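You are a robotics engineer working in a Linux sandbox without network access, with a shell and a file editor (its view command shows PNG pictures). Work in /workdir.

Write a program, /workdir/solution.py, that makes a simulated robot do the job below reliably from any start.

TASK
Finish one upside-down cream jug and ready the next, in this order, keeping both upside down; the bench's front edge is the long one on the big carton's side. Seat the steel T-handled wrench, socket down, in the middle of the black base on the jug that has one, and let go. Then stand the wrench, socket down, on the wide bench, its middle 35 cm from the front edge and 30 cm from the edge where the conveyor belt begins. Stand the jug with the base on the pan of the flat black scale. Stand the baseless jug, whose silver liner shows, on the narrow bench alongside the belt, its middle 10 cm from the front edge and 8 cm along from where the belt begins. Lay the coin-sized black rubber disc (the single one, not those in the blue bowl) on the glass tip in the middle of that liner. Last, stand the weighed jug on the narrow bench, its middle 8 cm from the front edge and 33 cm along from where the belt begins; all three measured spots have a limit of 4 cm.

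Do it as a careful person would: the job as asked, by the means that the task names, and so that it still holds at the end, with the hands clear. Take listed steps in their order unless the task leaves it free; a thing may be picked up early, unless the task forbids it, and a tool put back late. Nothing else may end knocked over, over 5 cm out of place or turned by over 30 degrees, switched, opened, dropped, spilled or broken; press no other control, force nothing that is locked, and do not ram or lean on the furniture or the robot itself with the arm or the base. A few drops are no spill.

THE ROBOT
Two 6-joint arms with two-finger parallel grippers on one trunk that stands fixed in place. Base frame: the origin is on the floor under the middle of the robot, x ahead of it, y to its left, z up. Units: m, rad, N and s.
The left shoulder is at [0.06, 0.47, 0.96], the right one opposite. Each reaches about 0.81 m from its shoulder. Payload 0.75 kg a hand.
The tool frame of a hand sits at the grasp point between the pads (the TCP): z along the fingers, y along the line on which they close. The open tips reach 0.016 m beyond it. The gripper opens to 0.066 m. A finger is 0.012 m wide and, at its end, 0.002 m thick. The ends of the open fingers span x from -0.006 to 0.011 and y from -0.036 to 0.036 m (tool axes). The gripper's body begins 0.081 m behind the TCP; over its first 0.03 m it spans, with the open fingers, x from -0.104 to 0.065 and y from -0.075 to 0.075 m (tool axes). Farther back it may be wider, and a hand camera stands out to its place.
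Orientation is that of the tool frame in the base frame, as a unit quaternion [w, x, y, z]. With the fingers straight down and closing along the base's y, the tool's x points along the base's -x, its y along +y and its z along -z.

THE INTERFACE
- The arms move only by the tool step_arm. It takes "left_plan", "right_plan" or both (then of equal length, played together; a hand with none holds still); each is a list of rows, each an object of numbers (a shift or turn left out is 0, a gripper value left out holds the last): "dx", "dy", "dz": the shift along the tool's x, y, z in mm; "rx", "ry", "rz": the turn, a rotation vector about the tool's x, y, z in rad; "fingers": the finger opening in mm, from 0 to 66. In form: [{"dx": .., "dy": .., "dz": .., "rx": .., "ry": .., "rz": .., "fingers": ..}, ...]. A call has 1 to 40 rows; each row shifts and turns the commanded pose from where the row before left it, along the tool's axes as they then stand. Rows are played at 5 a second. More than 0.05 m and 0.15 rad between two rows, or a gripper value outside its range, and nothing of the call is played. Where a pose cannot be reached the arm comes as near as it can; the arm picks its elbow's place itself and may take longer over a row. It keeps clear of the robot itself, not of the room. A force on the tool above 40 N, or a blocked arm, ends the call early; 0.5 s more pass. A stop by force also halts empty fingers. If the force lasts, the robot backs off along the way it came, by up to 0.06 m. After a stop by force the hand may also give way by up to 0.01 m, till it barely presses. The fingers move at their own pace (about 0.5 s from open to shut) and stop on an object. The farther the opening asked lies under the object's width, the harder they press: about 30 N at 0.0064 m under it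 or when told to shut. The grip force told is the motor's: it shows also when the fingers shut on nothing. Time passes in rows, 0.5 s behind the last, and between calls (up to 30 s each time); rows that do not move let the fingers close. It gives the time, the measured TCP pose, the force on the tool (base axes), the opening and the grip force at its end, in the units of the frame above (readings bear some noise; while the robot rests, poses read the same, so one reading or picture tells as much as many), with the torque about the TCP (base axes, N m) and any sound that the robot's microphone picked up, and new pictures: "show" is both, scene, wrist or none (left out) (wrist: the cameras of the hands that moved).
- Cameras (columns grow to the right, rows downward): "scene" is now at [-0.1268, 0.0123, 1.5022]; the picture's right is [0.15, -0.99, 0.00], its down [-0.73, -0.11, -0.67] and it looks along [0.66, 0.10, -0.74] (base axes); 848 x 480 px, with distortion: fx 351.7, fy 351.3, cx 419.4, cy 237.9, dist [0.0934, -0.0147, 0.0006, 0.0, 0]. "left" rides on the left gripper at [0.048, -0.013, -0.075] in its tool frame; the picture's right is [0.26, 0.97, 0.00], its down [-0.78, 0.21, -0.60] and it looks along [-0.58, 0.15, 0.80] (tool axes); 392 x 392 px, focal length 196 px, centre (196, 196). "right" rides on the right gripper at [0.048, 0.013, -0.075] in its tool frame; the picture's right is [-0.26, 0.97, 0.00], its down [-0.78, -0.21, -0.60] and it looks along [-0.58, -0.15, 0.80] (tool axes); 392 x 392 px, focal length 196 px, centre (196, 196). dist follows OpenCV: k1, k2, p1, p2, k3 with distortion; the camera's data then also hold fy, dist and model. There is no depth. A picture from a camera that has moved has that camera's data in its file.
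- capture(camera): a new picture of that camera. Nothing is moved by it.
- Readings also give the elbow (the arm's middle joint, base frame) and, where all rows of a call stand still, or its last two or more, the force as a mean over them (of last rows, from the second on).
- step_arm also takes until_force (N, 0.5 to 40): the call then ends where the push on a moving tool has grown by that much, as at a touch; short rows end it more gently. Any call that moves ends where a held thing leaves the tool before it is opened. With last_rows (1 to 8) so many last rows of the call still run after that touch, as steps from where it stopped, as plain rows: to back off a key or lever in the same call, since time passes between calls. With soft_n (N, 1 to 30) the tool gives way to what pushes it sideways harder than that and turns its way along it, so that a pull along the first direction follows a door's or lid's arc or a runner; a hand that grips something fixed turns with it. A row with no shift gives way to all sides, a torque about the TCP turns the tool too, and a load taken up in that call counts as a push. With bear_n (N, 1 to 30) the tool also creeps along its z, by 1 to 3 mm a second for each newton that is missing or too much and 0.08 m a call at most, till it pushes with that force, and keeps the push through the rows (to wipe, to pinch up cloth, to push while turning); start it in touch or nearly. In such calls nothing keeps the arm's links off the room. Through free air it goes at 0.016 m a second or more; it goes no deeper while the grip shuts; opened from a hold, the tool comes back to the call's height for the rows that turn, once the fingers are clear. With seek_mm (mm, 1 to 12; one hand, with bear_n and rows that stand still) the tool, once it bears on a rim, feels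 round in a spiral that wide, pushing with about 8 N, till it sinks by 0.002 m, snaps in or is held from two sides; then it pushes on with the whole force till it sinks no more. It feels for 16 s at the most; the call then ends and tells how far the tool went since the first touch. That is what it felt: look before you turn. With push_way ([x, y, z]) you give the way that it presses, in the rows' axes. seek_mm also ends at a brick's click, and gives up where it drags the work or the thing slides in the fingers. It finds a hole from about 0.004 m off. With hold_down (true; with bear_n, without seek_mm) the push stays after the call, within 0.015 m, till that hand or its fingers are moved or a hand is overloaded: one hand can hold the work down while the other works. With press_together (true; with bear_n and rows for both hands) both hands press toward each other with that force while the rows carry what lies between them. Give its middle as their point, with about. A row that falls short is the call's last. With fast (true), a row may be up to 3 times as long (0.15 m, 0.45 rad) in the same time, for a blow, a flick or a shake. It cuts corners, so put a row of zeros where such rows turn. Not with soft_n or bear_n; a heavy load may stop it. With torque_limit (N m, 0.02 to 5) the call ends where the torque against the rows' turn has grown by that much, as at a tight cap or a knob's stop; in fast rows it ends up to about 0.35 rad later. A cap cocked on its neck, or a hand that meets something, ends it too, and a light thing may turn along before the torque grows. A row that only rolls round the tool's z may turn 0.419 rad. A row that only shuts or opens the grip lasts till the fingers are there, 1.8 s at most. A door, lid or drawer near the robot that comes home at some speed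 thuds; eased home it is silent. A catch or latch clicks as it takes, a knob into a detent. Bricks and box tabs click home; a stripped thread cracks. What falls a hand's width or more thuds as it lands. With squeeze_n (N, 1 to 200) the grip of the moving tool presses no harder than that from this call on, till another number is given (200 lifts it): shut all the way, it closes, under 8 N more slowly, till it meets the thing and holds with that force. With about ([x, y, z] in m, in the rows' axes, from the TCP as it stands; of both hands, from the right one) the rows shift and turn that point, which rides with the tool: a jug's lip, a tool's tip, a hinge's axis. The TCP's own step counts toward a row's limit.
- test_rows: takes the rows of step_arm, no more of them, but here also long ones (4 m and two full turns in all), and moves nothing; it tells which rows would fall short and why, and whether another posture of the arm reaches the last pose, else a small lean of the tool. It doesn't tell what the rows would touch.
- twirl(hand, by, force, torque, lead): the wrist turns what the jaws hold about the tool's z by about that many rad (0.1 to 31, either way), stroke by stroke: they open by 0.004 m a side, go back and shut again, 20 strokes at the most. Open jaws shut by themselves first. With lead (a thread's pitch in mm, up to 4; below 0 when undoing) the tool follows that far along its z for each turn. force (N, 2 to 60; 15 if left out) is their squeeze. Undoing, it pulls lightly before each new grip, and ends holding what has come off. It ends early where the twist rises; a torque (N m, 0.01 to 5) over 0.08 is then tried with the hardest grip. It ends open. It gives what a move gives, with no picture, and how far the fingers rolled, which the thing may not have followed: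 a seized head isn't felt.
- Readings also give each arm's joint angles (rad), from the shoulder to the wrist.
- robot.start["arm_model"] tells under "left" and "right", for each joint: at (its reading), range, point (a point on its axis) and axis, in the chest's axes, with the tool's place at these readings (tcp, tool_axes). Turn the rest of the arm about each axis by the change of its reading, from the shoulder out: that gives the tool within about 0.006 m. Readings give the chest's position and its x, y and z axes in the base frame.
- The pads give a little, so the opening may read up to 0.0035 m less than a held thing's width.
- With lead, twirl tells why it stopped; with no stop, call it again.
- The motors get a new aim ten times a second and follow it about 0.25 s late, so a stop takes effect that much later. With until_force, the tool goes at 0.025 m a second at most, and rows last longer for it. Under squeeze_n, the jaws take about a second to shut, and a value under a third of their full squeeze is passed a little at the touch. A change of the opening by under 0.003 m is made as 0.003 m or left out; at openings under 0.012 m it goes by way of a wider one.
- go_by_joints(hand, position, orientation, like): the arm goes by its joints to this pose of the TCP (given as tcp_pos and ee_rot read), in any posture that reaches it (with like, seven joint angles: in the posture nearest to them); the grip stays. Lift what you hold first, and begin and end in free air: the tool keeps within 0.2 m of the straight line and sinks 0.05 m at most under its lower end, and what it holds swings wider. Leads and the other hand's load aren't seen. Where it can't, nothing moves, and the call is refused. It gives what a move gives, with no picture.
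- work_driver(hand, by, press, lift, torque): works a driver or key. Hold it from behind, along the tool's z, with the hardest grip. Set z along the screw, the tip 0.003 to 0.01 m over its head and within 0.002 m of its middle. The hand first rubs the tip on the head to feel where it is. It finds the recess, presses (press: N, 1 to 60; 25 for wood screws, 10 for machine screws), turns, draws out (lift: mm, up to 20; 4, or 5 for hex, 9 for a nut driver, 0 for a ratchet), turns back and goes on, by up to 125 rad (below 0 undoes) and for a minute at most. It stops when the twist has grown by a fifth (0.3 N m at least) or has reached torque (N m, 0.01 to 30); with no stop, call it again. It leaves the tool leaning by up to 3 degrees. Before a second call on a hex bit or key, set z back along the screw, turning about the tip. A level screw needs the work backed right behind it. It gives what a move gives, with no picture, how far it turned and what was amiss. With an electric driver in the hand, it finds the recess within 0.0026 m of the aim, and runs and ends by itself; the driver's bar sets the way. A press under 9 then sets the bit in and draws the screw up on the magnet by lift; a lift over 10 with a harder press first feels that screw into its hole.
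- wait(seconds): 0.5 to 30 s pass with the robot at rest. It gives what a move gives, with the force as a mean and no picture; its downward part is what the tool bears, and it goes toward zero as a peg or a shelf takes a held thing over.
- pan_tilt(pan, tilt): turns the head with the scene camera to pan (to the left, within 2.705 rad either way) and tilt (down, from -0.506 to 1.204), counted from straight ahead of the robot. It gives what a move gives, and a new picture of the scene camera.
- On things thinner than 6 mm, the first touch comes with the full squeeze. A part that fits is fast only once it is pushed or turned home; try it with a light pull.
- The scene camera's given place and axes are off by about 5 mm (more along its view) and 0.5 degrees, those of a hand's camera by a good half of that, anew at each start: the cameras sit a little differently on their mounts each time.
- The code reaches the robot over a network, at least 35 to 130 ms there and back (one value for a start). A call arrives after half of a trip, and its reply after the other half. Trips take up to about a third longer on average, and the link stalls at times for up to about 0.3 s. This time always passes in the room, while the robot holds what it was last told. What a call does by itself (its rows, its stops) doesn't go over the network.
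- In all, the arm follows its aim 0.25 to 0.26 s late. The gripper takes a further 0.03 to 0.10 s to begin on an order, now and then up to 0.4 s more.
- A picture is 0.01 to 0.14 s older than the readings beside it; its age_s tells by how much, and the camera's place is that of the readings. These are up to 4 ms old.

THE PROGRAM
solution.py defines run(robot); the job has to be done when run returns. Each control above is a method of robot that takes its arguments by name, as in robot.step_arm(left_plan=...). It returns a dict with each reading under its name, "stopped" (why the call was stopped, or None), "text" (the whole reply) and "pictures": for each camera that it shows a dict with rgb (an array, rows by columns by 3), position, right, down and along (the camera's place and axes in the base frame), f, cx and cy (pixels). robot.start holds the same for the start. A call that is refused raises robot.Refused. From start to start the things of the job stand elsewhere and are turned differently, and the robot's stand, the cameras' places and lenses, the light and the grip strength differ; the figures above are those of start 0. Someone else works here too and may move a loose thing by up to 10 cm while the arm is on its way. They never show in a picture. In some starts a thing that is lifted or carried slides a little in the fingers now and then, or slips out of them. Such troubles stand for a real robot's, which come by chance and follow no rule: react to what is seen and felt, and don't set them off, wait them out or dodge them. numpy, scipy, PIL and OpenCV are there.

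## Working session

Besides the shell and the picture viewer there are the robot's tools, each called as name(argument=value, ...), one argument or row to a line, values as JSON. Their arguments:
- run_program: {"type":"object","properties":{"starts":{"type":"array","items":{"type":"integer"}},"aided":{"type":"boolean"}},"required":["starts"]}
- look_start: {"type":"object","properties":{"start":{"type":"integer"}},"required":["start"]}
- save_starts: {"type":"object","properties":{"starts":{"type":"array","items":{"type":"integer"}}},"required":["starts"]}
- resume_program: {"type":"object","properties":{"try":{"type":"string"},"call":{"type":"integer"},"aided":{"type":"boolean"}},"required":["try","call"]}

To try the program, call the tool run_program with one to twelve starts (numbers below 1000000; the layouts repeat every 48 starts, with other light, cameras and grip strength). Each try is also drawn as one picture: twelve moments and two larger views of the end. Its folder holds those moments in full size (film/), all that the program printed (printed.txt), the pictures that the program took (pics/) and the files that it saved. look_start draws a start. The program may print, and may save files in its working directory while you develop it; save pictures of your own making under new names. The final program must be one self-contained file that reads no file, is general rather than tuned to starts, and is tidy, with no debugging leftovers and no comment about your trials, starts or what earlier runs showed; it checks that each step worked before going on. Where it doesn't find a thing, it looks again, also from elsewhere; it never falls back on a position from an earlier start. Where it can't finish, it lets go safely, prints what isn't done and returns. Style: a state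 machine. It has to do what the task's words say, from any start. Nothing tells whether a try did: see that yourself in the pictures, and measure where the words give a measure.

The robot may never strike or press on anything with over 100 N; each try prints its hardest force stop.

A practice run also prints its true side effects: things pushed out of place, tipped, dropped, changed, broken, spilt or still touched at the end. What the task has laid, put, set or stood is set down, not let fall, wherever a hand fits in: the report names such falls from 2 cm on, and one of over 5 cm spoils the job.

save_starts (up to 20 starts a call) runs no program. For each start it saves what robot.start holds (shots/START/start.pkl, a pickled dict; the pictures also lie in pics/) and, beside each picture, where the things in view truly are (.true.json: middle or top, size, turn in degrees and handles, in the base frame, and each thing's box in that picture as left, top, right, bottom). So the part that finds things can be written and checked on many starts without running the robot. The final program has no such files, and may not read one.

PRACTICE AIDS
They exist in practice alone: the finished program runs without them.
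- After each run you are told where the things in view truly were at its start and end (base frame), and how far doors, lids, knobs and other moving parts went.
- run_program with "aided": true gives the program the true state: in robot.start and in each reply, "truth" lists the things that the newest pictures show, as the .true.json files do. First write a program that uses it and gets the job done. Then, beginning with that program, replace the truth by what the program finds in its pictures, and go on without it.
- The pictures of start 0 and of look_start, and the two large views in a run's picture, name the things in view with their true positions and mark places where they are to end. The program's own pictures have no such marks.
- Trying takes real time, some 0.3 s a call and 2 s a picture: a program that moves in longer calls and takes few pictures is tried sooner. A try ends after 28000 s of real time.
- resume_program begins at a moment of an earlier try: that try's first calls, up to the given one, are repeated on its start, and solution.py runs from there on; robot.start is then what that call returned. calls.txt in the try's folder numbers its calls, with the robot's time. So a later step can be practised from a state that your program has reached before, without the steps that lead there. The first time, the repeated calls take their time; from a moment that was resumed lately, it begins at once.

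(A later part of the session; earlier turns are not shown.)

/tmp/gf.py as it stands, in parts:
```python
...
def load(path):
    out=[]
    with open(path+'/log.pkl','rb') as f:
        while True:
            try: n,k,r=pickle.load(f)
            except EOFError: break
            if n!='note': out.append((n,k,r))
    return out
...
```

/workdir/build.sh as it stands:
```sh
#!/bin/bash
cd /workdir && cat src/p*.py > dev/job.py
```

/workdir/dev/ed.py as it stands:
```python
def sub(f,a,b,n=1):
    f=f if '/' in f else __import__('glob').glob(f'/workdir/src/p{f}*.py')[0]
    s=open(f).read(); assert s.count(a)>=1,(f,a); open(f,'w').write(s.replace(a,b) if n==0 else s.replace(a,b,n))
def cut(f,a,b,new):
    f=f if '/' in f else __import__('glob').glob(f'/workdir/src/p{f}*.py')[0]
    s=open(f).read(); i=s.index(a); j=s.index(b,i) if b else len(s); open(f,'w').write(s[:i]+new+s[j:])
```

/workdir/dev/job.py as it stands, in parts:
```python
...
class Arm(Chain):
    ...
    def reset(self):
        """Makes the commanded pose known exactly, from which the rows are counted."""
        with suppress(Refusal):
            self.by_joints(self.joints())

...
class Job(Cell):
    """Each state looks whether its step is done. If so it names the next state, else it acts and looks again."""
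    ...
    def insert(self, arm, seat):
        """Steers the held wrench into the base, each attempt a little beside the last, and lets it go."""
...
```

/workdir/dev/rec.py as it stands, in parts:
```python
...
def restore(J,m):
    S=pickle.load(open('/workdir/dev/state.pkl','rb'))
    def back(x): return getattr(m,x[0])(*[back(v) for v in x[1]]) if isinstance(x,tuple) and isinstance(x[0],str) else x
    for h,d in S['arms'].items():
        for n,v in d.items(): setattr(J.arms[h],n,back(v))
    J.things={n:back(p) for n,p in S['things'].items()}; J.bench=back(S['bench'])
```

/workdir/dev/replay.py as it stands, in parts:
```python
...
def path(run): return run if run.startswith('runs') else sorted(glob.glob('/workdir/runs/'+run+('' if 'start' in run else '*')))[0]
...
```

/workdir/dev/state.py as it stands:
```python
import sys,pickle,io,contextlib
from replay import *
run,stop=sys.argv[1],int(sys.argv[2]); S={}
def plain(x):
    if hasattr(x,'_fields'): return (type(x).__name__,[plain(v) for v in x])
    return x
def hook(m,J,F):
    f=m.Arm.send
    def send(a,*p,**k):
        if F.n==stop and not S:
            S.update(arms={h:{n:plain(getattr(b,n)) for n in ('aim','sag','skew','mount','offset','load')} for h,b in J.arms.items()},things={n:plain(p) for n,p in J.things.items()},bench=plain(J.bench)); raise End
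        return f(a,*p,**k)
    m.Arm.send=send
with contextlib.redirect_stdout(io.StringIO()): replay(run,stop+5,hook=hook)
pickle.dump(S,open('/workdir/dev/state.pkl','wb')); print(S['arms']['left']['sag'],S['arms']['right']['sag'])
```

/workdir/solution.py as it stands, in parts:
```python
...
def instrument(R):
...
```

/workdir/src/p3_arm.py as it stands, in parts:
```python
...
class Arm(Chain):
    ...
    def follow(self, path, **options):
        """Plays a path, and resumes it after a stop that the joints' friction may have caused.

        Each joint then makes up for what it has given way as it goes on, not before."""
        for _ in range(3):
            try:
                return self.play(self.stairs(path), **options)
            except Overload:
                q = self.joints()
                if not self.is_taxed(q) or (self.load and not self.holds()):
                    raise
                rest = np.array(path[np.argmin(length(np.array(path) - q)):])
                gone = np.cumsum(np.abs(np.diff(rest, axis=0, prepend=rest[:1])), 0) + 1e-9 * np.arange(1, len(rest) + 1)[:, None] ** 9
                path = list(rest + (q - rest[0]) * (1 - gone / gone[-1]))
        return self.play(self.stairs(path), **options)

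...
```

```bash
cd /workdir && PYTHONPATH=dev python3 - <<'E'
from ed import *
sub('3',''' + 1e-9 * np.arange(1, len(rest) + 1)[:, None] ** 9
''','''
''')
sub('3','''(1 - gone / gone[-1]))''','''(1 - gone / np.maximum(gone[-1], 1e-3)))''')
E
./build.sh; sed -n 232,252p src/p3*.py; grep -v ' S \|check_load\|held H\|by_joints' runs/036_start19/out.txt | cut -c1-170 | awk '/lay_disc/{f=1} f' | head -70; sed -n 255,280p runs/036_start19/calls.txt | cut -c1-120
```

```text
        q = self.joints()
        self.send([self.forward(q - self.friction(q)[0])])

    def follow(self, path, **options):
        """Plays a path, and resumes it after a stop that the joints' friction may have caused.

        Each joint then makes up for what it has given way as it goes on, not before."""
        for _ in range(3):
            try:
                return self.play(self.stairs(path), **options)
            except Overload:
                q = self.joints()
                if not self.is_taxed(q) or (self.load and not self.holds()):
                    raise
                rest = np.array(path[np.argmin(length(np.array(path) - q)):])
                gone = np.cumsum(np.abs(np.diff(rest, axis=0, prepend=rest[:1])), 0)
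                path = list(rest + (q - rest[0]) * (1 - gone / np.maximum(gone[-1], 1e-3)))
        return self.play(self.stairs(path), **options)

    def stairs(self, path):
        """The path with a taxed shoulder and elbow taking turns where they would work against each other."""
#252 lay_disc t=437.1 socket w [708. 348. 756.] y158 t0 z0.72; based va [ 592. -143.  859.] y78 t0 z0.738; baseless [469. -23. 841.] y5 t0 z0.72; rubber t [ 430. -210.  7
  #252-252 is_seated False true [ -14.1 -184.8 -223. ] t0 dyaw 40.0 cpu 0.0
  #253-253 choose right z [0.11, 0.42, -0.9] p [ 425.7 -205.3  737.9] q [ 28.5  35.4 111.5  51.2  22.1 -93.1] dyaw -15 q [ 48.5  31.   67.6   4.3  56.6 -13.5] cpu 0.1
  #255 find H Disc 1.00/43 [ 427.2 -210.2  725. ] yaw -0.1 tilt [ 1.2 -0.5] d [-1.2 -0.1  3.7]
  #257 find H Disc 1.00/73 [ 429.2 -210.1  724.1] yaw -0.1 tilt [ 1.2 -0.3] d [ 1.9  0.  -0.9]
  #259 find H Disc 0.98/80 [ 429.7 -211.3  723.2] yaw -0.1 tilt [ 0. -0.] d [ 0.9  0.3 -0.3]
  #264 find H Disc 1.00/95 [ 431.6 -210.6  722.6] yaw -0.1 tilt [ 0.2 -0.2] d [ 1.8  0.7 -0.6]
  #258-264 straddle_disc [-0.1  1.3  0.7] cpu 0.1
  #253-265 take w 22.7 off [ 5.9 -5.2  2.6] skew [-1.3  0.8  0.7] held-nominal [-0.  -0.5  1.8] cpu 0.3
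  #269 find H BaselessJug 0.89/112 [435.1 -34.3 718.5] yaw -1.4 tilt [-1.   0.4] d [-7.7 -2.4 -4.2]
  #268-269 compare est [-30.9 -85.1 151.3] [ 7.3 -3.3  5.8] true [-36.1 -83.8 149. ] t8 dyaw 21.0 cpu 0.2
  #270 STOP stretch 0.537 the right arm was stopped: stopped in row 14 (right hand): the held thing left the tool; the commanded pose is now the measured one
Trouble while laying the disc on the glass tip: the right arm was stopped: stopped in row 14 (right hand): the held thing left the tool; the commanded pose is now the mea
#270 let_go t=473.8 
#273 lay_disc t=478.7 socket w [708. 348. 756.] y158 t0 z0.72; based va [ 592. -143.  859.] y78 t0 z0.738; baseless [469. -23. 841.] y5 t0 z0.72; rubber t [425. -46. 944.
  #274 find H BaselessJug 0.83/128 [440.5 -27.4 720.4] yaw -1.4 tilt [-0.1  0.4] d [4.3 0.5 0.2]
  #274 rest H Disc 0.59/37 [424.1 -48.3 940.5] yaw -22.4 tilt [ 18.4 -11.6] d [-18.4 -21.9  -3. ]
  #278 find H BaselessJug 0.81/139 [437.4 -26.8 720.7] yaw -1.5 tilt [0.4 0.9] d [-0.5 -1.8  0.3]
  #278 rest H Disc 0.60/43 [422.8 -49.  941.1] yaw -22.4 tilt [ 18.7 -11.3] d [-20.1 -20.6  -2.7]
  #273-278 is_seated False true [-19.1 -20.8  -3. ] t15 dyaw 12.0 cpu 2.6
  #280-280 choose None cpu 0.0
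  #280-280 choose None cpu 0.0
Trouble while laying the disc on the glass tip: no hand can take the disc where it has to go.
#280 let_go t=499.5 
#280 lay_disc t=499.5 socket w [708. 348. 756.] y158 t0 z0.72; based va [ 592. -143.  859.] y78 t0 z0.738; baseless [469. -23. 841.] y5 t0 z0.72; rubber t [425. -46. 944.
  #280-280 is_seated False true [-19.1 -20.8  -3. ] t15 dyaw 12.0 cpu 0.0
  #281-281 choose None cpu 0.0
  #281-281 choose None cpu 0.0
Trouble while laying the disc on the glass tip: no hand can take the disc where it has to go.
#281 let_go t=501.1 
#281 lay_disc t=501.1 socket w [708. 348. 756.] y158 t0 z0.72; based va [ 592. -143.  859.] y78 t0 z0.738; baseless [469. -23. 841.] y5 t0 z0.72; rubber t [425. -46. 944.
  #281-281 is_seated False true [-19.1 -20.8  -3. ] t15 dyaw 12.0 cpu 0.0
  #282-282 choose None cpu 0.0
  #282-282 choose None cpu 0.0
Trouble while laying the disc on the glass tip: no hand can take the disc where it has to go.
#282 let_go t=502.7 
#282 lay_disc t=502.7 socket w [708. 348. 756.] y158 t0 z0.72; based va [ 592. -143.  859.] y78 t0 z0.738; baseless [469. -23. 841.] y5 t0 z0.72; rubber t [425. -46. 944.
  #282-282 is_seated False true [-19.1 -20.8  -3. ] t15 dyaw 12.0 cpu 0.0
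  #283-283 choose None cpu 0.0
  #283-283 choose None cpu 0.0
Trouble while laying the disc on the glass tip: no hand can take the disc where it has to go.
#283 let_go t=504.4 
#283 lay_disc t=504.4 socket w [708. 348. 756.] y158 t0 z0.72; based va [ 592. -143.  859.] y78 t0 z0.738; baseless [469. -23. 841.] y5 t0 z0.72; rubber t [425. -46. 944.
  #283-283 is_seated False true [-19.1 -20.8  -3. ] t15 dyaw 12.0 cpu 0.0
  #284-284 choose None cpu 0.0
  #284-284 choose None cpu 0.0
Trouble while laying the disc on the glass tip: no hand can take the disc where it has to go.
#284 let_go t=506.1 
#284 lay_disc t=506.1 socket w [708. 348. 756.] y158 t0 z0.72; based va [ 592. -143.  859.] y78 t0 z0.738; baseless [469. -23. 841.] y5 t0 z0.72; rubber t [425. -46. 944.
  #284-284 is_seated False true [-19.1 -20.8  -3. ] t15 dyaw 12.0 cpu 0.0
  #285-285 choose None cpu 0.0
  #285-285 choose None cpu 0.0
Trouble while laying the disc on the glass tip: no hand can take the disc where it has to go.
#285 let_go t=507.7 
#285 lay_disc t=507.7 socket w [708. 348. 756.] y158 t0 z0.72; based va [ 592. -143.  859.] y78 t0 z0.738; baseless [469. -23. 841.] y5 t0 z0.72; rubber t [425. -46. 944.
  #285-285 is_seated False true [-19.1 -20.8  -3. ] t15 dyaw 12.0 cpu 0.0
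  #286-286 choose None cpu 0.0
  #286-286 choose None cpu 0.0
Trouble while laying the disc on the glass tip: no hand can take the disc where it has to go.
#286 let_go t=509.5 
#286 lay_disc t=509.5 socket w [708. 348. 756.] y158 t0 z0.72; based va [ 592. -143.  859.] y78 t0 z0.738; baseless [469. -23. 841.] y5 t0 z0.72; rubber t [425. -46. 944.
  #286-286 is_seated False true [-19.1 -20.8  -3. ] t15 dyaw 12.0 cpu 0.0
  #287-287 choose None cpu 0.0
  #287-287 choose None cpu 0.0
Trouble while laying the disc on the glass tip: no hand can take the disc where it has to go.
#287 let_go t=511.1 
#287 lay_disc t=511.1 socket w [708. 348. 756.] y158 t0 z0.72; based va [ 592. -143.  859.] y78 t0 z0.738; baseless [469. -23. 841.] y5 t0 z0.72; rubber t [425. -46. 944.
  #287-287 is_seated False true [-19.1 -20.8  -3. ] t15 dyaw 12.0 cpu 0.0
  #288-288 choose None cpu 0.0
  #288-288 choose None cpu 0.0
255 446.3 s step_arm
256 447.7 s step_arm
257 448.4 s step_arm
258 449.7 s step_arm
259 450.4 s step_arm
260 452.4 s step_arm
261 453.6 s step_arm
262 454.4 s step_arm
263 455.2 s step_arm
264 456.0 s step_arm
265 459.3 s step_arm
266 461.1 s step_arm
267 461.8 s step_arm
268 468.5 s step_arm
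269 469.3 s step_arm
270 473.8 s step_arm
271 475.8 s step_arm
272 477.9 s step_arm
273 478.7 s go_by_joints
274 479.5 s step_arm
275 484.9 s step_arm
276 485.9 s pan_tilt
277 491.2 s step_arm
278 492.0 s step_arm
279 498.4 s step_arm
280 499.5 s pan_tilt
```

```bash
cd /workdir && ./py dev/state.py 036_start19 273 && cat > dev/exp_resume.py <<'E'
import sys; sys.path.insert(0,'/workdir/dev')
import numpy as np, rec, job, stub, traceback
from job import *
STATE='lay_disc'
def run(robot):
    sys.stdout=open('out.txt','w',buffering=1)
    import shutil; shutil.copy('/workdir/dev/job.py','job.py')
    R=rec.Rec(robot); stub.instrument(R); J=Job(R); rec.restore(J,job)
    for a in J.arms.values(): a.reset()
    J.weighed=True
    J.prepare=lambda:STATE
    try: J.run()
    except Exception: traceback.print_exc(file=sys.stdout)
    sys.stdout=sys.__stdout__
    print(''.join(l for l in open('out.txt') if l[0] not in ' #')[-700:])
E
cp dev/exp_resume.py solution.py; ./py - <<'E'
import pickle; S=pickle.load(open('/workdir/dev/state.pkl','rb')); print({k:v[1][0] for k,v in S['things'].items()}, [a['load'] for a in S['arms'].values()])
E
```

```text
[ 0.001 -0.001  0.006 -0.003 -0.001  0.003] [-0.002 -0.006  0.003 -0.004 -0.004 -0.002]
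{'stack': array([ 0.50356335, -0.44246114,  0.71997392]), 'wrench': array([0.69882165, 0.34424367, 0.72      ]), 'scale': array([ 0.58820951, -0.19442319,  0.72      ]), 'based': array([ 0.57884463, -0.16265723,  0.738     ]), 'baseless': array([ 0.43856465, -0.02253694,  0.72      ]), 'disc': array([ 0.43586275, -0.02599459,  0.943     ])} [None, None]
```

resume_program(
  try="036_start19",
  call=273,
  aided=true,
)

```text
start 19: the program ran to its end; ended at 627 s after 96 calls; force stops 0; side effects: none; picture: runs/037_start19/film.png
truly, at the start (base frame, m): socket wrench middle [0.438, -0.288, 0.756], turned -136.0 degrees; jug base middle [0.428, -0.122, 0.96], turned 78.0 degrees; based vacuum jug middle [0.433, -0.098, 0.841], turned 78.0 degrees; baseless vacuum jug middle [0.525, 0.139, 0.841], turned -1.0 degrees; rubber tip guard middle [0.43, -0.21, 0.724], turned -90.0 degrees; glass tip of the liner top [0.5, 0.139, 0.943], turned -121.0 degrees; jug base middle [0.509, -0.45, 0.896], turned -52.0 degrees; jug base middle [0.511, -0.45, 0.878], turned 80.0 degrees; jug base middle [0.511, -0.45, 0.86], turned -171.0 degrees; jug lid middle [0.429, -0.119, 0.729], turned to 0.0 degrees (shut 0.0, open 70.0); jug base middle [0.51, -0.45, 0.842], turned 35.0 degrees
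truly, at the end (base frame, m): socket wrench middle [0.708, 0.348, 0.756], turned 158.0 degrees; jug base middle [0.431, -0.293, 0.96], turned 75.0 degrees; end bench top [0.78, 0.8, 0.72], turned -90.0 degrees; based vacuum jug middle [0.438, -0.269, 0.841], turned 75.0 degrees; kitchen scale pan top [0.6, -0.182, 0.738], turned 0.0 degrees; baseless vacuum jug middle [0.469, -0.024, 0.841], turned 4.0 degrees; rubber tip guard middle [0.444, -0.026, 0.948], turned -123.0 degrees; glass tip of the liner top [0.444, -0.025, 0.943], turned -116.0 degrees; jug base middle [0.509, -0.45, 0.896], turned -52.0 degrees; jug base middle [0.511, -0.45, 0.878], turned 80.0 degrees; jug base middle [0.511, -0.45, 0.86], turned -171.0 degrees; jug base middle [0.51, -0.45, 0.842], turned 35.0 degrees; jug base middle [0.511, -0.45, 0.824], turned 156.0 degrees; jug base middle [0.426, -0.571, 0.77], turned 108.0 degrees; jug base middle [0.51, -0.45, 0.806], turned 62.0 degrees; jug base middle [0.426, -0.572, 0.752], turned 62.0 degrees
truly, parts that move: jug lid turns from 0 (shut) to 70 (open) degrees: 0 at the start, 0 to 0 on the way, 0 at the end; kitchen scale tare button slides from 0 (shut) to 2 (open) mm: -0 at the start, -0 to -0 on the way, -0 at the end; mains switch turns from 0 (shut) to 90 (open) degrees: 90 at the start, 90 to 90 on the way, 90 at the end; speed dial turns from -110 (shut) to 110 (open) degrees: 0 at the start, 0 to 0 on the way, 0 at the end; emergency stop knob slides from 0 (shut) to 8 (open) mm: 0 at the start, 0 to 0 on the way, 0 at the end
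Trouble while standing the weighed jug on the narrow bench: the right arm was stopped: stopped in row 12 (right hand): the held thing left the tool; the commanded pose is now the measured one.
The job is done.
```

```bash
cd /workdir && cp dev/stub.py solution.py; grep -v ' S \|check_load\|held H\|by_joints' runs/037_start19/out.txt | cut -c1-190 | head -90
```

```text
#2 lay_disc t=480.3 socket w [708. 348. 756.] y158 t0 z0.72; based va [ 592. -143.  859.] y78 t0 z0.738; baseless [469. -23. 841.] y5 t0 z0.72; rubber t [425. -46. 944.] y-118 t15 z0.936
  #3 find H BaselessJug 0.84/130 [440.1 -27.1 720.3] yaw -1.4 tilt [-0.1  0.4] d [4.2 0.7 0.1]
  #3 rest H Disc 1.00/63 [424.3 -47.8 939.6] yaw -22.1 tilt [14.7 -8.7] d [-18.1 -21.5  -3.7]
  #2-3 is_seated False true [-19.1 -20.8  -3. ] t15 dyaw 12.0 cpu 0.5
  #5-5 choose right z [0.32, 0.6, -0.73] p [421.3 -50.1 956.5] q [ 45.8  17.9  96.5  22.8  25.8 -31.3] dyaw 0 q [ 48.6  30.7  68.3   4.2  55.8 -13.5] cpu 0.1
  #7 find H BaselessJug 0.88/123 [440.7 -27.5 721.2] yaw 5.4 tilt [-0.2 -0.5] d [-3.4  0.3  1. ]
  #9 find H BaselessJug 0.59/83 [440.8 -27.1 720.9] yaw 5.4 tilt [-0.   0.1] d [ 3.7 -0.9 -0.4]
  #11 find H BaselessJug 0.60/81 [442.3 -28.3 721.2] yaw 5.4 tilt [-0.2 -0. ] d [ 0.9 -0.6  0.4]
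  #16 find H BaselessJug 0.59/51 [443.4 -29.5 721.1] yaw 5.4 tilt [-0.2  0.2] d [ 1.9 -1.3 -0.1]
  #10-16 straddle_disc [0.5 2.3 0.8] cpu 0.2
  #5-17 take w 23.8 off [ 5.8 -6.3  1.1] skew [-1.9 -0.2  1.2] held-nominal [0.1 0.1 2.1] cpu 0.5
  #21 find H BaselessJug 0.87/113 [433.2 -26.7 721.1] yaw -1.4 tilt [0.1 0.6] d [-8.5  1.6 -0.1]
  #20-21 compare est [-24.5 -89.2 150.6] [ 6.7 -6.3  4.7] true [-32.1 -89.3 150. ] t8 dyaw 13.0 cpu 0.2
  #23 find H BaselessJug 0.83/141 [441.7 -26.7 721.9] yaw -1.4 tilt [0.2 0.3] d [ 6.  -0.   0.8]
  #22-23 compare est [-5.8  1.  42.8] [-0.3  0.1  0.2] true [-7.1  1.7 43. ] t2 dyaw 9.0 cpu 0.2
  #26 find H BaselessJug 0.73/91 [442.4 -27.4 722. ] yaw -1.4 tilt [0.1 0.4] d [ 0.9 -0.4  0.1]
  #25-26 compare est [ 0.1  0.2 12.3] [ 0.2 -0.1 -0.1] true [-0.1  0.7 12. ] t2 dyaw 9.0 cpu 0.1
  #26-37 inch [ -0.1  -0.2 -10.3] lead [-1.7 24.5  5.5 -4.2  2.9  4. ] cpu 0.0
#41 lay_disc t=533.5 socket w [708. 348. 756.] y158 t0 z0.72; based va [ 592. -143.  859.] y78 t0 z0.738; baseless [469. -24. 841.] y4 t0 z0.72; rubber t [444. -26. 948.] y-123 t0 z0.944
  #42 find H BaselessJug 0.72/129 [440.8 -26.8 721.7] yaw -1.4 tilt [0.2 0.1] d [-2.9  0.4 -0.4]
  #42 rest H Disc 0.99/73 [442.3 -27.6 945.3] yaw -22.0 tilt [ 1.8 -0.4] d [ 1.  -0.1  0.6]
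  #41-42 is_seated True true [-0.1 -0.3  1. ] t0 dyaw 8.0 cpu 0.1
#42 stand_weighed t=534.3 socket w [708. 348. 756.] y158 t0 z0.72; based va [ 592. -143.  859.] y78 t0 z0.738; baseless [469. -24. 841.] y4 t0 z0.72; rubber t [444. -26. 948.] y-123 t0 z0.94
  #44-44 choose right z [0.39, 0.41, -0.83] p [ 539.8 -134.2 1000.5] q [ 32.8  24.5  73.6   8.6  48.7 -18.2] dyaw 0 q [ 27.5 -11.  124.2  16.4  35.  -30.6] cpu 0.0
  #46 find H BasedJug 0.90/191 [ 578.  -166.   739.1] yaw 81.5 tilt [-0.1  0.1] d [-3.   2.1 -0.5]
  #48 find H BasedJug 0.79/199 [ 584.2 -166.5  739.7] yaw 81.3 tilt [-0.1  0.2] d [ 6.  -0.6  0.3]
  #44-53 take w 23.0 off [ 6.2 -3.4  1.7] skew [-1.3 -0.5  0.9] held-nominal [-0.4 -0.1 -0.6] cpu 0.3
  #58 STOP stretch 0.526 the right arm was stopped: stopped in row 12 (right hand): the held thing left the tool; the commanded pose is now the measured one
Trouble while standing the weighed jug on the narrow bench: the right arm was stopped: stopped in row 12 (right hand): the held thing left the tool; the commanded pose is now the measured on
#58 let_go t=564.7 
#61 stand_weighed t=569.6 socket w [708. 348. 756.] y158 t0 z0.72; based va [ 580. -146.  859.] y80 t0 z0.738; baseless [469. -24. 841.] y4 t0 z0.72; rubber t [444. -26. 948.] y-123 t0 z0.94
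  #63-63 choose right z [0.55, 0.14, -0.83] p [ 574.1 -214.  1000.5] q [ 30.   22.8  76.3 -13.5  49.2  21.5] dyaw 0 q [ 22.2 -10.  123.  -10.6  33.9  14.8] cpu 0.0
  #65 find H BasedJug 0.89/198 [ 565.7 -170.9  736.4] yaw 83.5 tilt [-0.4  0.8] d [-5.3  0.4 -3.3]
  #67 find H BasedJug 0.75/179 [ 573.1 -171.   738. ] yaw 83.2 tilt [ 0.2 -0.3] d [ 0.6 -4.   0. ]
  #63-72 take w 23.5 off [ 3.7 -5.8  0. ] skew [-1.5 -1.4  1. ] held-nominal [-0.9  1.3 -0.8] cpu 0.4
  #81-89 touch_down True lag [ 1.1 -0.7  3.4] F [2.9, 0.2, 13.8] cpu 0.0
#93 stand_weighed t=622.1 socket w [708. 348. 756.] y158 t0 z0.72; based va [ 438. -269.  841.] y75 t0 z0.72; baseless [469. -24. 841.] y4 t0 z0.72; rubber t [444. -26. 948.] y-123 t0 z0.944
#95 look_over t=625.9 socket w [708. 348. 756.] y158 t0 z0.72; based va [ 438. -269.  841.] y75 t0 z0.72; baseless [469. -24. 841.] y4 t0 z0.72; rubber t [444. -26. 948.] y-123 t0 z0.944
The job is done.
```

run_program(
  starts=[20,21,22,23,24,25,27,28,29],
  aided=true,
)

```text
start 20: the program ran to its end; ended at 967 s after 647 calls; force stops 0; side effects: none; picture: runs/038_start20/film.png
truly, at the start (base frame, m): socket wrench middle [0.438, -0.288, 0.756], turned -136.0 degrees; jug base middle [0.428, -0.122, 0.96], turned 78.0 degrees; based vacuum jug middle [0.433, -0.098, 0.841], turned 78.0 degrees; baseless vacuum jug middle [0.546, 0.14, 0.841], turned 6.0 degrees; rubber tip guard middle [0.43, -0.21, 0.724], turned -90.0 degrees; glass tip of the liner top [0.521, 0.137, 0.943], turned -114.0 degrees; jug base middle [0.509, -0.45, 0.896], turned -52.0 degrees; jug lid middle [0.429, -0.119, 0.729], turned to 0.0 degrees (shut 0.0, open 70.0); jug base middle [0.511, -0.45, 0.878], turned 80.0 degrees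; jug base middle [0.51, -0.45, 0.86], turned -171.0 degrees
truly, at the end (base frame, m): socket wrench middle [0.704, 0.35, 0.756], turned -81.0 degrees; jug base middle [0.428, -0.301, 0.96], turned 68.0 degrees; end bench top [0.78, 0.8, 0.72], turned -90.0 degrees; based vacuum jug middle [0.437, -0.278, 0.841], turned 68.0 degrees; kitchen scale pan top [0.6, -0.182, 0.738], turned 0.0 degrees; baseless vacuum jug middle [0.477, -0.032, 0.841], turned 8.0 degrees; rubber tip guard middle [0.452, -0.036, 0.948], turned -111.0 degrees; glass tip of the liner top [0.453, -0.036, 0.943], turned -112.0 degrees; jug base middle [0.509, -0.45, 0.896], turned -52.0 degrees; jug base middle [0.511, -0.45, 0.878], turned 80.0 degrees; jug base middle [0.51, -0.45, 0.86], turned -171.0 degrees; jug base middle [0.509, -0.45, 0.842], turned 35.0 degrees; jug base middle [0.511, -0.45, 0.824], turned 156.0 degrees; jug base middle [0.426, -0.572, 0.77], turned 108.0 degrees; jug base middle [0.51, -0.45, 0.806], turned 62.0 degrees; jug base middle [0.426, -0.572, 0.752], turned 62.0 degrees
truly, parts that move: jug lid turns from 0 (shut) to 70 (open) degrees: 0 at the start, 0 to 0 on the way, 0 at the end; kitchen scale tare button slides from 0 (shut) to 2 (open) mm: -0 at the start, -0 to -0 on the way, -0 at the end; mains switch turns from 0 (shut) to 90 (open) degrees: 90 at the start, 90 to 90 on the way, 90 at the end; start button slides from 0 (shut) to 4 (open) mm: -0 at the start, -0 to -0 on the way, -0 at the end; stop button slides from 0 (shut) to 4 (open) mm: -0 at the start, -0 to -0 on the way, -0 at the end; jug lid turns from 0 (shut) to 70 (open) degrees: 0 at the start, 0 to 0 on the way, 0 at the end; jug lid turns from 0 (shut) to 70 (open) degrees: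 0 at the start, 0 to 0 on the way, 0 at the end; jug lid turns from 0 (shut) to 70 (open) degrees: 0 at the start, 0 to 0 on the way, 0 at the end
Trouble with the wrench: the wrench does not go into the base.
The job is done.
calls 647 clock 967.4

start 21: the program ran to its end; ended at 526 s after 286 calls; force stops 0; side effects: none; picture: runs/038_start21/film.png
truly, at the start (base frame, m): socket wrench middle [0.388, -0.288, 0.756], turned -136.0 degrees; jug base middle [0.378, -0.122, 0.96], turned 78.0 degrees; based vacuum jug middle [0.383, -0.098, 0.841], turned 78.0 degrees; baseless vacuum jug middle [0.488, 0.136, 0.841], turned 7.0 degrees; rubber tip guard middle [0.38, -0.21, 0.724], turned -90.0 degrees; glass tip of the liner top [0.463, 0.133, 0.943], turned -113.0 degrees; jug base middle [0.459, -0.45, 0.896], turned -52.0 degrees; jug lid middle [0.379, -0.119, 0.729], turned to 0.0 degrees (shut 0.0, open 70.0); jug base middle [0.461, -0.45, 0.878], turned 80.0 degrees; jug base middle [0.46, -0.45, 0.86], turned -171.0 degrees; jug base middle [0.459, -0.45, 0.842], turned 35.0 degrees; jug base middle [0.461, -0.45, 0.824], turned 156.0 degrees
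truly, at the end (base frame, m): socket wrench middle [0.657, 0.37, 0.756], turned -150.0 degrees; jug base middle [0.379, -0.294, 0.96], turned 76.0 degrees; end bench top [0.73, 0.8, 0.72], turned -90.0 degrees; based vacuum jug middle [0.385, -0.27, 0.841], turned 76.0 degrees; kitchen scale pan top [0.55, -0.182, 0.738], turned 0.0 degrees; baseless vacuum jug middle [0.411, -0.034, 0.841], turned 6.0 degrees; rubber tip guard middle [0.387, -0.037, 0.948], turned 151.0 degrees; glass tip of the liner top [0.386, -0.036, 0.943], turned -114.0 degrees; jug base middle [0.459, -0.45, 0.896], turned -52.0 degrees; jug base middle [0.461, -0.45, 0.878], turned 80.0 degrees; jug base middle [0.46, -0.45, 0.86], turned -171.0 degrees; jug base middle [0.459, -0.45, 0.842], turned 35.0 degrees; jug base middle [0.461, -0.45, 0.824], turned 156.0 degrees; jug base middle [0.46, -0.45, 0.806], turned 62.0 degrees; jug base middle [0.376, -0.572, 0.77], turned 108.0 degrees; jug base middle [0.46, -0.45, 0.788], turned -36.0 degrees
truly, parts that move: jug lid turns from 0 (shut) to 70 (open) degrees: 0 at the start, 0 to 0 on the way, 0 at the end; kitchen scale tare button slides from 0 (shut) to 2 (open) mm: -0 at the start, -0 to -0 on the way, -0 at the end; mains switch turns from 0 (shut) to 90 (open) degrees: 90 at the start, 90 to 90 on the way, 90 at the end; start button slides from 0 (shut) to 4 (open) mm: -0 at the start, -0 to -0 on the way, -0 at the end; speed dial turns from -110 (shut) to 110 (open) degrees: 0 at the start, 0 to 0 on the way, 0 at the end; jug lid turns from 0 (shut) to 70 (open) degrees: 0 at the start, 0 to 0 on the way, 0 at the end; jug lid turns from 0 (shut) to 70 (open) degrees: 0 at the start, 0 to 0 on the way, 0 at the end; jug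 lid turns from 0 (shut) to 70 (open) degrees: 0 at the start, 0 to 0 on the way, 0 at the end
Trouble while laying the disc on the glass tip: the right arm was stopped: stopped in row 12 (right hand): the held thing left the tool; the commanded pose is now the measured one.
The job is done.
calls 286 clock 525.5

start 22: the program ran to its end; ended at 507 s after 265 calls; force stops 0; side effects: none; picture: runs/038_start22/film.png
truly, at the start (base frame, m): socket wrench middle [0.388, -0.338, 0.756], turned -136.0 degrees; jug base middle [0.378, -0.172, 0.96], turned 78.0 degrees; based vacuum jug middle [0.383, -0.148, 0.841], turned 78.0 degrees; baseless vacuum jug middle [0.462, 0.097, 0.841], turned -175.0 degrees; rubber tip guard middle [0.38, -0.26, 0.724], turned -90.0 degrees; glass tip of the liner top [0.487, 0.099, 0.943], turned 65.0 degrees; jug base middle [0.459, -0.5, 0.896], turned -52.0 degrees; jug lid middle [0.379, -0.169, 0.729], turned to 0.0 degrees (shut 0.0, open 70.0); jug base middle [0.461, -0.5, 0.878], turned 80.0 degrees; jug base middle [0.461, -0.5, 0.86], turned -171.0 degrees; jug base middle [0.46, -0.5, 0.842], turned 35.0 degrees; jug lid middle [0.484, 0.099, 0.729], turned to 0.0 degrees (shut 0.0, open 70.0)
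truly, at the end (base frame, m): socket wrench middle [0.645, 0.297, 0.756], turned 172.0 degrees; jug base middle [0.371, -0.334, 0.96], turned 61.0 degrees; end bench top [0.73, 0.75, 0.72], turned -90.0 degrees; based vacuum jug middle [0.383, -0.312, 0.841], turned 61.0 degrees; kitchen scale pan top [0.55, -0.232, 0.738], turned 0.0 degrees; baseless vacuum jug middle [0.388, -0.081, 0.841], turned -171.0 degrees; rubber tip guard middle [0.412, -0.077, 0.948], turned -108.0 degrees; glass tip of the liner top [0.412, -0.077, 0.943], turned 69.0 degrees; jug base middle [0.459, -0.5, 0.896], turned -52.0 degrees; jug base middle [0.461, -0.5, 0.878], turned 80.0 degrees; jug base middle [0.461, -0.5, 0.86], turned -171.0 degrees; jug base middle [0.46, -0.5, 0.842], turned 35.0 degrees; jug base middle [0.461, -0.5, 0.824], turned 156.0 degrees; jug base middle [0.46, -0.5, 0.806], turned 62.0 degrees; jug base middle [0.46, -0.5, 0.788], turned -36.0 degrees; jug base middle [0.376, -0.621, 0.77], turned 108.0 degrees
truly, parts that move: jug lid turns from 0 (shut) to 70 (open) degrees: 0 at the start, 0 to 0 on the way, 0 at the end; jug lid turns from 0 (shut) to 70 (open) degrees: 0 at the start, 0 to 0 on the way, 0 at the end; jug lid turns from 0 (shut) to 70 (open) degrees: 0 at the start, 0 to 0 on the way, 0 at the end; kitchen scale tare button slides from 0 (shut) to 2 (open) mm: -0 at the start, -0 to -0 on the way, -0 at the end; mains switch turns from 0 (shut) to 90 (open) degrees: 90 at the start, 90 to 90 on the way, 90 at the end; speed dial turns from -110 (shut) to 110 (open) degrees: 0 at the start, 0 to 0 on the way, 0 at the end; emergency stop knob slides from 0 (shut) to 8 (open) mm: 0 at the start, 0 to 0 on the way, 0 at the end; jug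 lid turns from 0 (shut) to 70 (open) degrees: 0 at the start, 0 to 0 on the way, 0 at the end
The job is done.
calls 265 clock 506.7

start 23: the program ran to its end; ended at 478 s after 240 calls; force stops 0; side effects: none; picture: runs/038_start23/film.png
truly, at the start (base frame, m): socket wrench middle [0.388, -0.288, 0.756], turned -136.0 degrees; jug base middle [0.378, -0.122, 0.96], turned 78.0 degrees; based vacuum jug middle [0.383, -0.098, 0.841], turned 78.0 degrees; baseless vacuum jug middle [0.522, 0.153, 0.841], turned 5.0 degrees; rubber tip guard middle [0.38, -0.21, 0.724], turned -90.0 degrees; glass tip of the liner top [0.497, 0.151, 0.943], turned -115.0 degrees; jug lid middle [0.379, -0.119, 0.729], turned to 0.0 degrees (shut 0.0, open 70.0)
truly, at the end (base frame, m): socket wrench middle [0.649, 0.36, 0.756], turned -137.0 degrees; jug base middle [0.381, -0.295, 0.96], turned 76.0 degrees; end bench top [0.73, 0.8, 0.72], turned -90.0 degrees; based vacuum jug middle [0.387, -0.271, 0.841], turned 76.0 degrees; kitchen scale pan top [0.55, -0.182, 0.738], turned 0.0 degrees; baseless vacuum jug middle [0.408, -0.034, 0.841], turned 15.0 degrees; rubber tip guard middle [0.384, -0.04, 0.948], turned -93.0 degrees; glass tip of the liner top [0.384, -0.04, 0.943], turned -105.0 degrees; jug base middle [0.459, -0.45, 0.896], turned -52.0 degrees; jug base middle [0.461, -0.45, 0.878], turned 80.0 degrees; jug base middle [0.461, -0.45, 0.86], turned -171.0 degrees; jug base middle [0.46, -0.45, 0.842], turned 35.0 degrees; jug base middle [0.461, -0.45, 0.824], turned 156.0 degrees; jug base middle [0.376, -0.571, 0.77], turned 108.0 degrees; jug base middle [0.46, -0.45, 0.806], turned 62.0 degrees; jug base middle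 [0.46, -0.45, 0.788], turned -36.0 degrees
truly, parts that move: jug lid turns from 0 (shut) to 70 (open) degrees: 0 at the start, 0 to 0 on the way, 0 at the end; kitchen scale tare button slides from 0 (shut) to 2 (open) mm: -0 at the start, -0 to -0 on the way, -0 at the end; mains switch turns from 0 (shut) to 90 (open) degrees: 90 at the start, 90 to 90 on the way, 90 at the end; start button slides from 0 (shut) to 4 (open) mm: -0 at the start, -0 to -0 on the way, -0 at the end; stop button slides from 0 (shut) to 4 (open) mm: -0 at the start, -0 to -0 on the way, -0 at the end; jug lid turns from 0 (shut) to 70 (open) degrees: 0 at the start, 0 to 0 on the way, 0 at the end; jug lid turns from 0 (shut) to 70 (open) degrees: 0 at the start, 0 to 0 on the way, 0 at the end; jug lid turns from 0 (shut) to 70 (open) degrees: 0 at the start, 0 to 0 on the way, 0 at the end
The job is done.
calls 240 clock 478.2

start 24: the program ran to its end; ended at 488 s after 267 calls; force stops 0; side effects: none; picture: runs/038_start24/film.png
truly, at the start (base frame, m): socket wrench middle [0.338, -0.288, 0.756], turned -136.0 degrees; jug base middle [0.328, -0.122, 0.96], turned 78.0 degrees; end bench top [0.68, 0.8, 0.72], turned -90.0 degrees; based vacuum jug middle [0.333, -0.098, 0.841], turned 78.0 degrees; baseless vacuum jug middle [0.356, 0.131, 0.841], turned 171.0 degrees; rubber tip guard middle [0.33, -0.21, 0.724], turned -90.0 degrees; glass tip of the liner top [0.381, 0.127, 0.943], turned 51.0 degrees; jug base middle [0.409, -0.45, 0.896], turned -52.0 degrees; jug base middle [0.411, -0.45, 0.878], turned 80.0 degrees; jug base middle [0.41, -0.45, 0.86], turned -171.0 degrees; jug lid middle [0.329, -0.119, 0.729], turned to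 0.0 degrees (shut 0.0, open 70.0); jug base middle [0.409, -0.45, 0.842], turned 35.0 degrees; jug base middle [0.35, 0.33, 0.734], turned -90.0 degrees; jug base middle [0.411, -0.45, 0.824], turned 156.0 degrees; jug base middle [0.41, -0.45, 0.806], turned 62.0 degrees; kitchen scale middle [0.5, -0.2, 0.729], turned 0.0 degrees
truly, at the end (base frame, m): socket wrench middle [0.604, 0.348, 0.756], turned -177.0 degrees; jug base middle [0.332, -0.296, 0.96], turned 72.0 degrees; end bench top [0.68, 0.8, 0.72], turned -90.0 degrees; based vacuum jug middle [0.34, -0.272, 0.841], turned 72.0 degrees; kitchen scale pan top [0.5, -0.182, 0.738], turned 0.0 degrees; baseless vacuum jug middle [0.342, -0.033, 0.841], turned 174.0 degrees; rubber tip guard middle [0.367, -0.036, 0.948], turned -109.0 degrees; glass tip of the liner top [0.367, -0.036, 0.943], turned 54.0 degrees; jug base middle [0.409, -0.45, 0.896], turned -52.0 degrees; jug base middle [0.411, -0.45, 0.878], turned 80.0 degrees; jug base middle [0.41, -0.45, 0.86], turned -171.0 degrees; jug base middle [0.409, -0.45, 0.842], turned 35.0 degrees; jug base middle [0.411, -0.45, 0.824], turned 156.0 degrees; jug base middle [0.41, -0.45, 0.806], turned 62.0 degrees; jug base middle [0.326, -0.572, 0.77], turned 108.0 degrees; jug base middle [0.41, -0.45, 0.788], turned -36.0 degrees
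truly, parts that move: jug lid turns from 0 (shut) to 70 (open) degrees: 0 at the start, 0 to 0 on the way, 0 at the end; kitchen scale tare button slides from 0 (shut) to 2 (open) mm: -0 at the start, -0 to -0 on the way, -0 at the end; jug lid turns from 0 (shut) to 70 (open) degrees: 0 at the start, 0 to 0 on the way, 0 at the end; jug lid turns from 0 (shut) to 70 (open) degrees: 0 at the start, 0 to 0 on the way, 0 at the end; stop button slides from 0 (shut) to 4 (open) mm: -0 at the start, -0 to -0 on the way, -0 at the end; start button slides from 0 (shut) to 4 (open) mm: -0 at the start, -0 to -0 on the way, -0 at the end; speed dial turns from -110 (shut) to 110 (open) degrees: 0 at the start, 0 to 0 on the way, 0 at the end; mains switch turns from 0 (shut) to 90 (open) degrees: 90 at the start, 90 to 90 on the way, 90 at the end
The job is done.
calls 267 clock 487.8

start 25: the program ran to its end; ended at 476 s after 254 calls; force stops 0; side effects: none; picture: runs/038_start25/film.png
truly, at the start (base frame, m): socket wrench middle [0.388, -0.338, 0.756], turned -136.0 degrees; jug base middle [0.378, -0.172, 0.96], turned 78.0 degrees; end bench top [0.73, 0.75, 0.72], turned -90.0 degrees; based vacuum jug middle [0.383, -0.148, 0.841], turned 78.0 degrees; baseless vacuum jug middle [0.43, 0.085, 0.841], turned 176.0 degrees; rubber tip guard middle [0.38, -0.26, 0.724], turned -90.0 degrees; glass tip of the liner top [0.455, 0.083, 0.943], turned 56.0 degrees; jug base middle [0.459, -0.5, 0.896], turned -52.0 degrees; jug base middle [0.46, -0.5, 0.878], turned 80.0 degrees
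truly, at the end (base frame, m): socket wrench middle [0.653, 0.299, 0.756], turned -119.0 degrees; jug base middle [0.379, -0.348, 0.96], turned 69.0 degrees; end bench top [0.73, 0.75, 0.72], turned -90.0 degrees; based vacuum jug middle [0.388, -0.325, 0.841], turned 69.0 degrees; kitchen scale pan top [0.55, -0.232, 0.738], turned 0.0 degrees; baseless vacuum jug middle [0.386, -0.075, 0.841], turned 162.0 degrees; rubber tip guard middle [0.409, -0.083, 0.948], turned -105.0 degrees; glass tip of the liner top [0.41, -0.083, 0.943], turned 42.0 degrees; jug base middle [0.459, -0.5, 0.896], turned -52.0 degrees; jug base middle [0.46, -0.5, 0.878], turned 80.0 degrees; jug base middle [0.46, -0.5, 0.86], turned -171.0 degrees; jug base middle [0.459, -0.5, 0.842], turned 35.0 degrees; jug base middle [0.461, -0.5, 0.824], turned 156.0 degrees; jug base middle [0.46, -0.5, 0.806], turned 62.0 degrees; jug base middle [0.376, -0.622, 0.77], turned 108.0 degrees; jug base middle [0.46, -0.5, 0.788], turned -36.0 degrees
truly, parts that move: jug lid turns from 0 (shut) to 70 (open) degrees: 0 at the start, 0 to 0 on the way, 0 at the end; kitchen scale tare button slides from 0 (shut) to 2 (open) mm: -0 at the start, -0 to -0 on the way, -0 at the end; jug lid turns from 0 (shut) to 70 (open) degrees: 0 at the start, 0 to 0 on the way, 0 at the end; jug lid turns from 0 (shut) to 70 (open) degrees: 0 at the start, 0 to 0 on the way, 0 at the end; jug lid turns from 0 (shut) to 70 (open) degrees: 0 at the start, 0 to 0 on the way, 0 at the end; jug lid turns from 0 (shut) to 70 (open) degrees: 0 at the start, 0 to 0 on the way, 0 at the end; mains switch turns from 0 (shut) to 90 (open) degrees: 90 at the start, 90 to 90 on the way, 90 at the end; start button slides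 from 0 (shut) to 4 (open) mm: -0 at the start, -0 to -0 on the way, -0 at the end
The job is done.
calls 254 clock 476.2

start 27: the program ran to its end; ended at 512 s after 272 calls; force stops 0; side effects: none; picture: runs/038_start27/film.png
truly, at the start (base frame, m): socket wrench middle [0.388, -0.338, 0.756], turned -136.0 degrees; jug base middle [0.378, -0.172, 0.96], turned 78.0 degrees; based vacuum jug middle [0.383, -0.148, 0.841], turned 78.0 degrees; baseless vacuum jug middle [0.477, 0.093, 0.841], turned -3.0 degrees; rubber tip guard middle [0.38, -0.26, 0.724], turned -90.0 degrees; glass tip of the liner top [0.452, 0.094, 0.943], turned -123.0 degrees; jug base middle [0.459, -0.5, 0.896], turned -52.0 degrees; jug base middle [0.461, -0.5, 0.878], turned 80.0 degrees; jug lid middle [0.379, -0.169, 0.729], turned to 0.0 degrees (shut 0.0, open 70.0)
truly, at the end (base frame, m): socket wrench middle [0.643, 0.308, 0.756], turned -121.0 degrees; jug base middle [0.377, -0.341, 0.96], turned 80.0 degrees; end bench top [0.73, 0.75, 0.72], turned -90.0 degrees; based vacuum jug middle [0.381, -0.317, 0.841], turned 80.0 degrees; kitchen scale pan top [0.55, -0.232, 0.738], turned 0.0 degrees; baseless vacuum jug middle [0.419, -0.084, 0.841], turned 0.0 degrees; rubber tip guard middle [0.394, -0.084, 0.948], turned -97.0 degrees; glass tip of the liner top [0.395, -0.084, 0.943], turned -120.0 degrees; jug base middle [0.459, -0.5, 0.896], turned -52.0 degrees; jug base middle [0.461, -0.5, 0.878], turned 80.0 degrees; jug base middle [0.461, -0.5, 0.86], turned -171.0 degrees; jug base middle [0.46, -0.5, 0.842], turned 35.0 degrees; jug base middle [0.461, -0.5, 0.824], turned 156.0 degrees; jug base middle [0.46, -0.5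, 0.806], turned 62.0 degrees; jug base middle [0.376, -0.621, 0.77], turned 108.0 degrees; jug base middle [0.46, -0.5, 0.788], turned -36.0 degrees
truly, parts that move: jug lid turns from 0 (shut) to 70 (open) degrees: 0 at the start, 0 to 0 on the way, 0 at the end; kitchen scale tare button slides from 0 (shut) to 2 (open) mm: -0 at the start, -0 to -0 on the way, -0 at the end; mains switch turns from 0 (shut) to 90 (open) degrees: 90 at the start, 90 to 90 on the way, 90 at the end; start button slides from 0 (shut) to 4 (open) mm: -0 at the start, -0 to -0 on the way, -0 at the end; stop button slides from 0 (shut) to 4 (open) mm: -0 at the start, -0 to -0 on the way, -0 at the end; speed dial turns from -110 (shut) to 110 (open) degrees: 0 at the start, 0 to 0 on the way, 0 at the end; emergency stop knob slides from 0 (shut) to 8 (open) mm: 0 at the start, 0 to 0 on the way, 0 at the end; jug lid turns from 0 (shut) to 70 (open) degrees: 0 at the start, 0 to 0 on the way, 0 at the end
The job is done.
calls 272 clock 511.4

start 28: the program ran to its end; ended at 548 s after 300 calls; force stops 0; side effects: none; picture: runs/038_start28/film.png
truly, at the start (base frame, m): socket wrench middle [0.388, -0.238, 0.756], turned -136.0 degrees; jug base middle [0.378, -0.072, 0.96], turned 78.0 degrees; end bench top [0.73, 0.85, 0.72], turned -90.0 degrees; based vacuum jug middle [0.383, -0.048, 0.841], turned 78.0 degrees; baseless vacuum jug middle [0.396, 0.195, 0.841], turned -171.0 degrees; rubber tip guard middle [0.38, -0.16, 0.724], turned -90.0 degrees; glass tip of the liner top [0.421, 0.199, 0.943], turned 69.0 degrees; jug lid middle [0.379, -0.069, 0.729], turned to 0.0 degrees (shut 0.0, open 70.0); jug base middle [0.459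, -0.4, 0.896], turned -52.0 degrees; jug lid middle [0.418, 0.199, 0.729], turned to 0.0 degrees (shut 0.0, open 70.0); jug base middle [0.461, -0.4, 0.878], turned 80.0 degrees; jug base middle [0.461, -0.4, 0.86], turned -171.0 degrees
truly, at the end (base frame, m): socket wrench middle [0.653, 0.39, 0.756], turned -159.0 degrees; jug base middle [0.379, -0.247, 0.96], turned 72.0 degrees; end bench top [0.73, 0.85, 0.72], turned -90.0 degrees; based vacuum jug middle [0.387, -0.223, 0.841], turned 72.0 degrees; kitchen scale pan top [0.55, -0.132, 0.738], turned 0.0 degrees; baseless vacuum jug middle [0.387, 0.008, 0.841], turned -140.0 degrees; rubber tip guard middle [0.406, 0.024, 0.948], turned -119.0 degrees; glass tip of the liner top [0.406, 0.024, 0.943], turned 100.0 degrees; jug base middle [0.459, -0.4, 0.896], turned -52.0 degrees; jug base middle [0.461, -0.4, 0.878], turned 80.0 degrees; jug base middle [0.461, -0.4, 0.86], turned -171.0 degrees; jug base middle [0.46, -0.4, 0.842], turned 35.0 degrees; jug base middle [0.461, -0.4, 0.824], turned 156.0 degrees; jug base middle [0.376, -0.521, 0.77], turned 108.0 degrees; jug base middle [0.384, -0.82, 0.914], turned 148.0 degrees; jug base middle [0.46, -0.4, 0.806], turned 62.0 degrees
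truly, parts that move: jug lid turns from 0 (shut) to 70 (open) degrees: 0 at the start, 0 to 0 on the way, 0 at the end; jug lid turns from 0 (shut) to 70 (open) degrees: 0 at the start, 0 to 0 on the way, 0 at the end; jug lid turns from 0 (shut) to 70 (open) degrees: 0 at the start, 0 to 0 on the way, 0 at the end; kitchen scale tare button slides from 0 (shut) to 2 (open) mm: -0 at the start, -0 to -0 on the way, -0 at the end; jug lid turns from 0 (shut) to 70 (open) degrees: 0 at the start, 0 to 0 on the way, 0 at the end; jug lid turns from 0 (shut) to 70 (open) degrees: 0 at the start, 0 to 0 on the way, 0 at the end; jug lid turns from 0 (shut) to 70 (open) degrees: 0 at the start, 0 to 0 on the way, 0 at the end; jug lid turns from 0 (shut) to 70 (open) degrees: 0 at the start, 0 to 0 on the way, 0 at the end
The job is done.
calls 300 clock 548.1

start 29: the program ran to its end; ended at 487 s after 265 calls; force stops 0; side effects: none; picture: runs/038_start29/film.png
truly, at the start (base frame, m): socket wrench middle [0.388, -0.288, 0.756], turned -136.0 degrees; jug base middle [0.378, -0.122, 0.96], turned 78.0 degrees; based vacuum jug middle [0.383, -0.098, 0.841], turned 78.0 degrees; baseless vacuum jug middle [0.401, 0.122, 0.841], turned -175.0 degrees; rubber tip guard middle [0.38, -0.21, 0.724], turned -90.0 degrees; glass tip of the liner top [0.426, 0.124, 0.943], turned 65.0 degrees; jug base middle [0.459, -0.45, 0.896], turned -52.0 degrees; jug base middle [0.461, -0.45, 0.878], turned 80.0 degrees; jug lid middle [0.423, 0.124, 0.729], turned to 0.0 degrees (shut 0.0, open 70.0); jug base middle [0.46, -0.45, 0.86], turned -171.0 degrees; jug base middle [0.459, -0.45, 0.842], turned 35.0 degrees; jug lid middle [0.379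, -0.119, 0.729], turned to 0.0 degrees (shut 0.0, open 70.0)
truly, at the end (base frame, m): socket wrench middle [0.657, 0.35, 0.756], turned -133.0 degrees; jug base middle [0.377, -0.289, 0.96], turned 73.0 degrees; end bench top [0.73, 0.8, 0.72], turned -90.0 degrees; based vacuum jug middle [0.384, -0.266, 0.841], turned 73.0 degrees; kitchen scale pan top [0.55, -0.182, 0.738], turned 0.0 degrees; baseless vacuum jug middle [0.383, -0.041, 0.841], turned -161.0 degrees; rubber tip guard middle [0.406, -0.033, 0.948], turned -33.0 degrees; glass tip of the liner top [0.406, -0.033, 0.943], turned 79.0 degrees; jug base middle [0.459, -0.45, 0.896], turned -52.0 degrees; jug base middle [0.461, -0.45, 0.878], turned 80.0 degrees; jug base middle [0.46, -0.45, 0.86], turned -171.0 degrees; jug base middle [0.459, -0.45, 0.842], turned 35.0 degrees; jug base middle [0.461, -0.45, 0.824], turned 156.0 degrees; jug base middle [0.46, -0.45, 0.806], turned 62.0 degrees; jug base middle [0.376, -0.572, 0.77], turned 108.0 degrees; jug base middle [0.46, -0.45, 0.788], turned -36.0 degrees
truly, parts that move: jug lid turns from 0 (shut) to 70 (open) degrees: 0 at the start, 0 to 0 on the way, 0 at the end; jug lid turns from 0 (shut) to 70 (open) degrees: 0 at the start, 0 to 0 on the way, 0 at the end; jug lid turns from 0 (shut) to 70 (open) degrees: 0 at the start, 0 to 0 on the way, 0 at the end; mains switch turns from 0 (shut) to 90 (open) degrees: 90 at the start, 90 to 90 on the way, 90 at the end; start button slides from 0 (shut) to 4 (open) mm: -0 at the start, -0 to -0 on the way, -0 at the end; stop button slides from 0 (shut) to 4 (open) mm: -0 at the start, -0 to -0 on the way, -0 at the end; speed dial turns from -110 (shut) to 110 (open) degrees: 0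 at the start, 0 to 0 on the way, 0 at the end; jug lid turns from 0 (shut) to 70 (open) degrees: 0 at the start, 0 to 0 on the way, 0 at the end
Trouble while laying the disc on the glass tip: the disc is not where it was.
The job is done.
calls 265 clock 487.4
```

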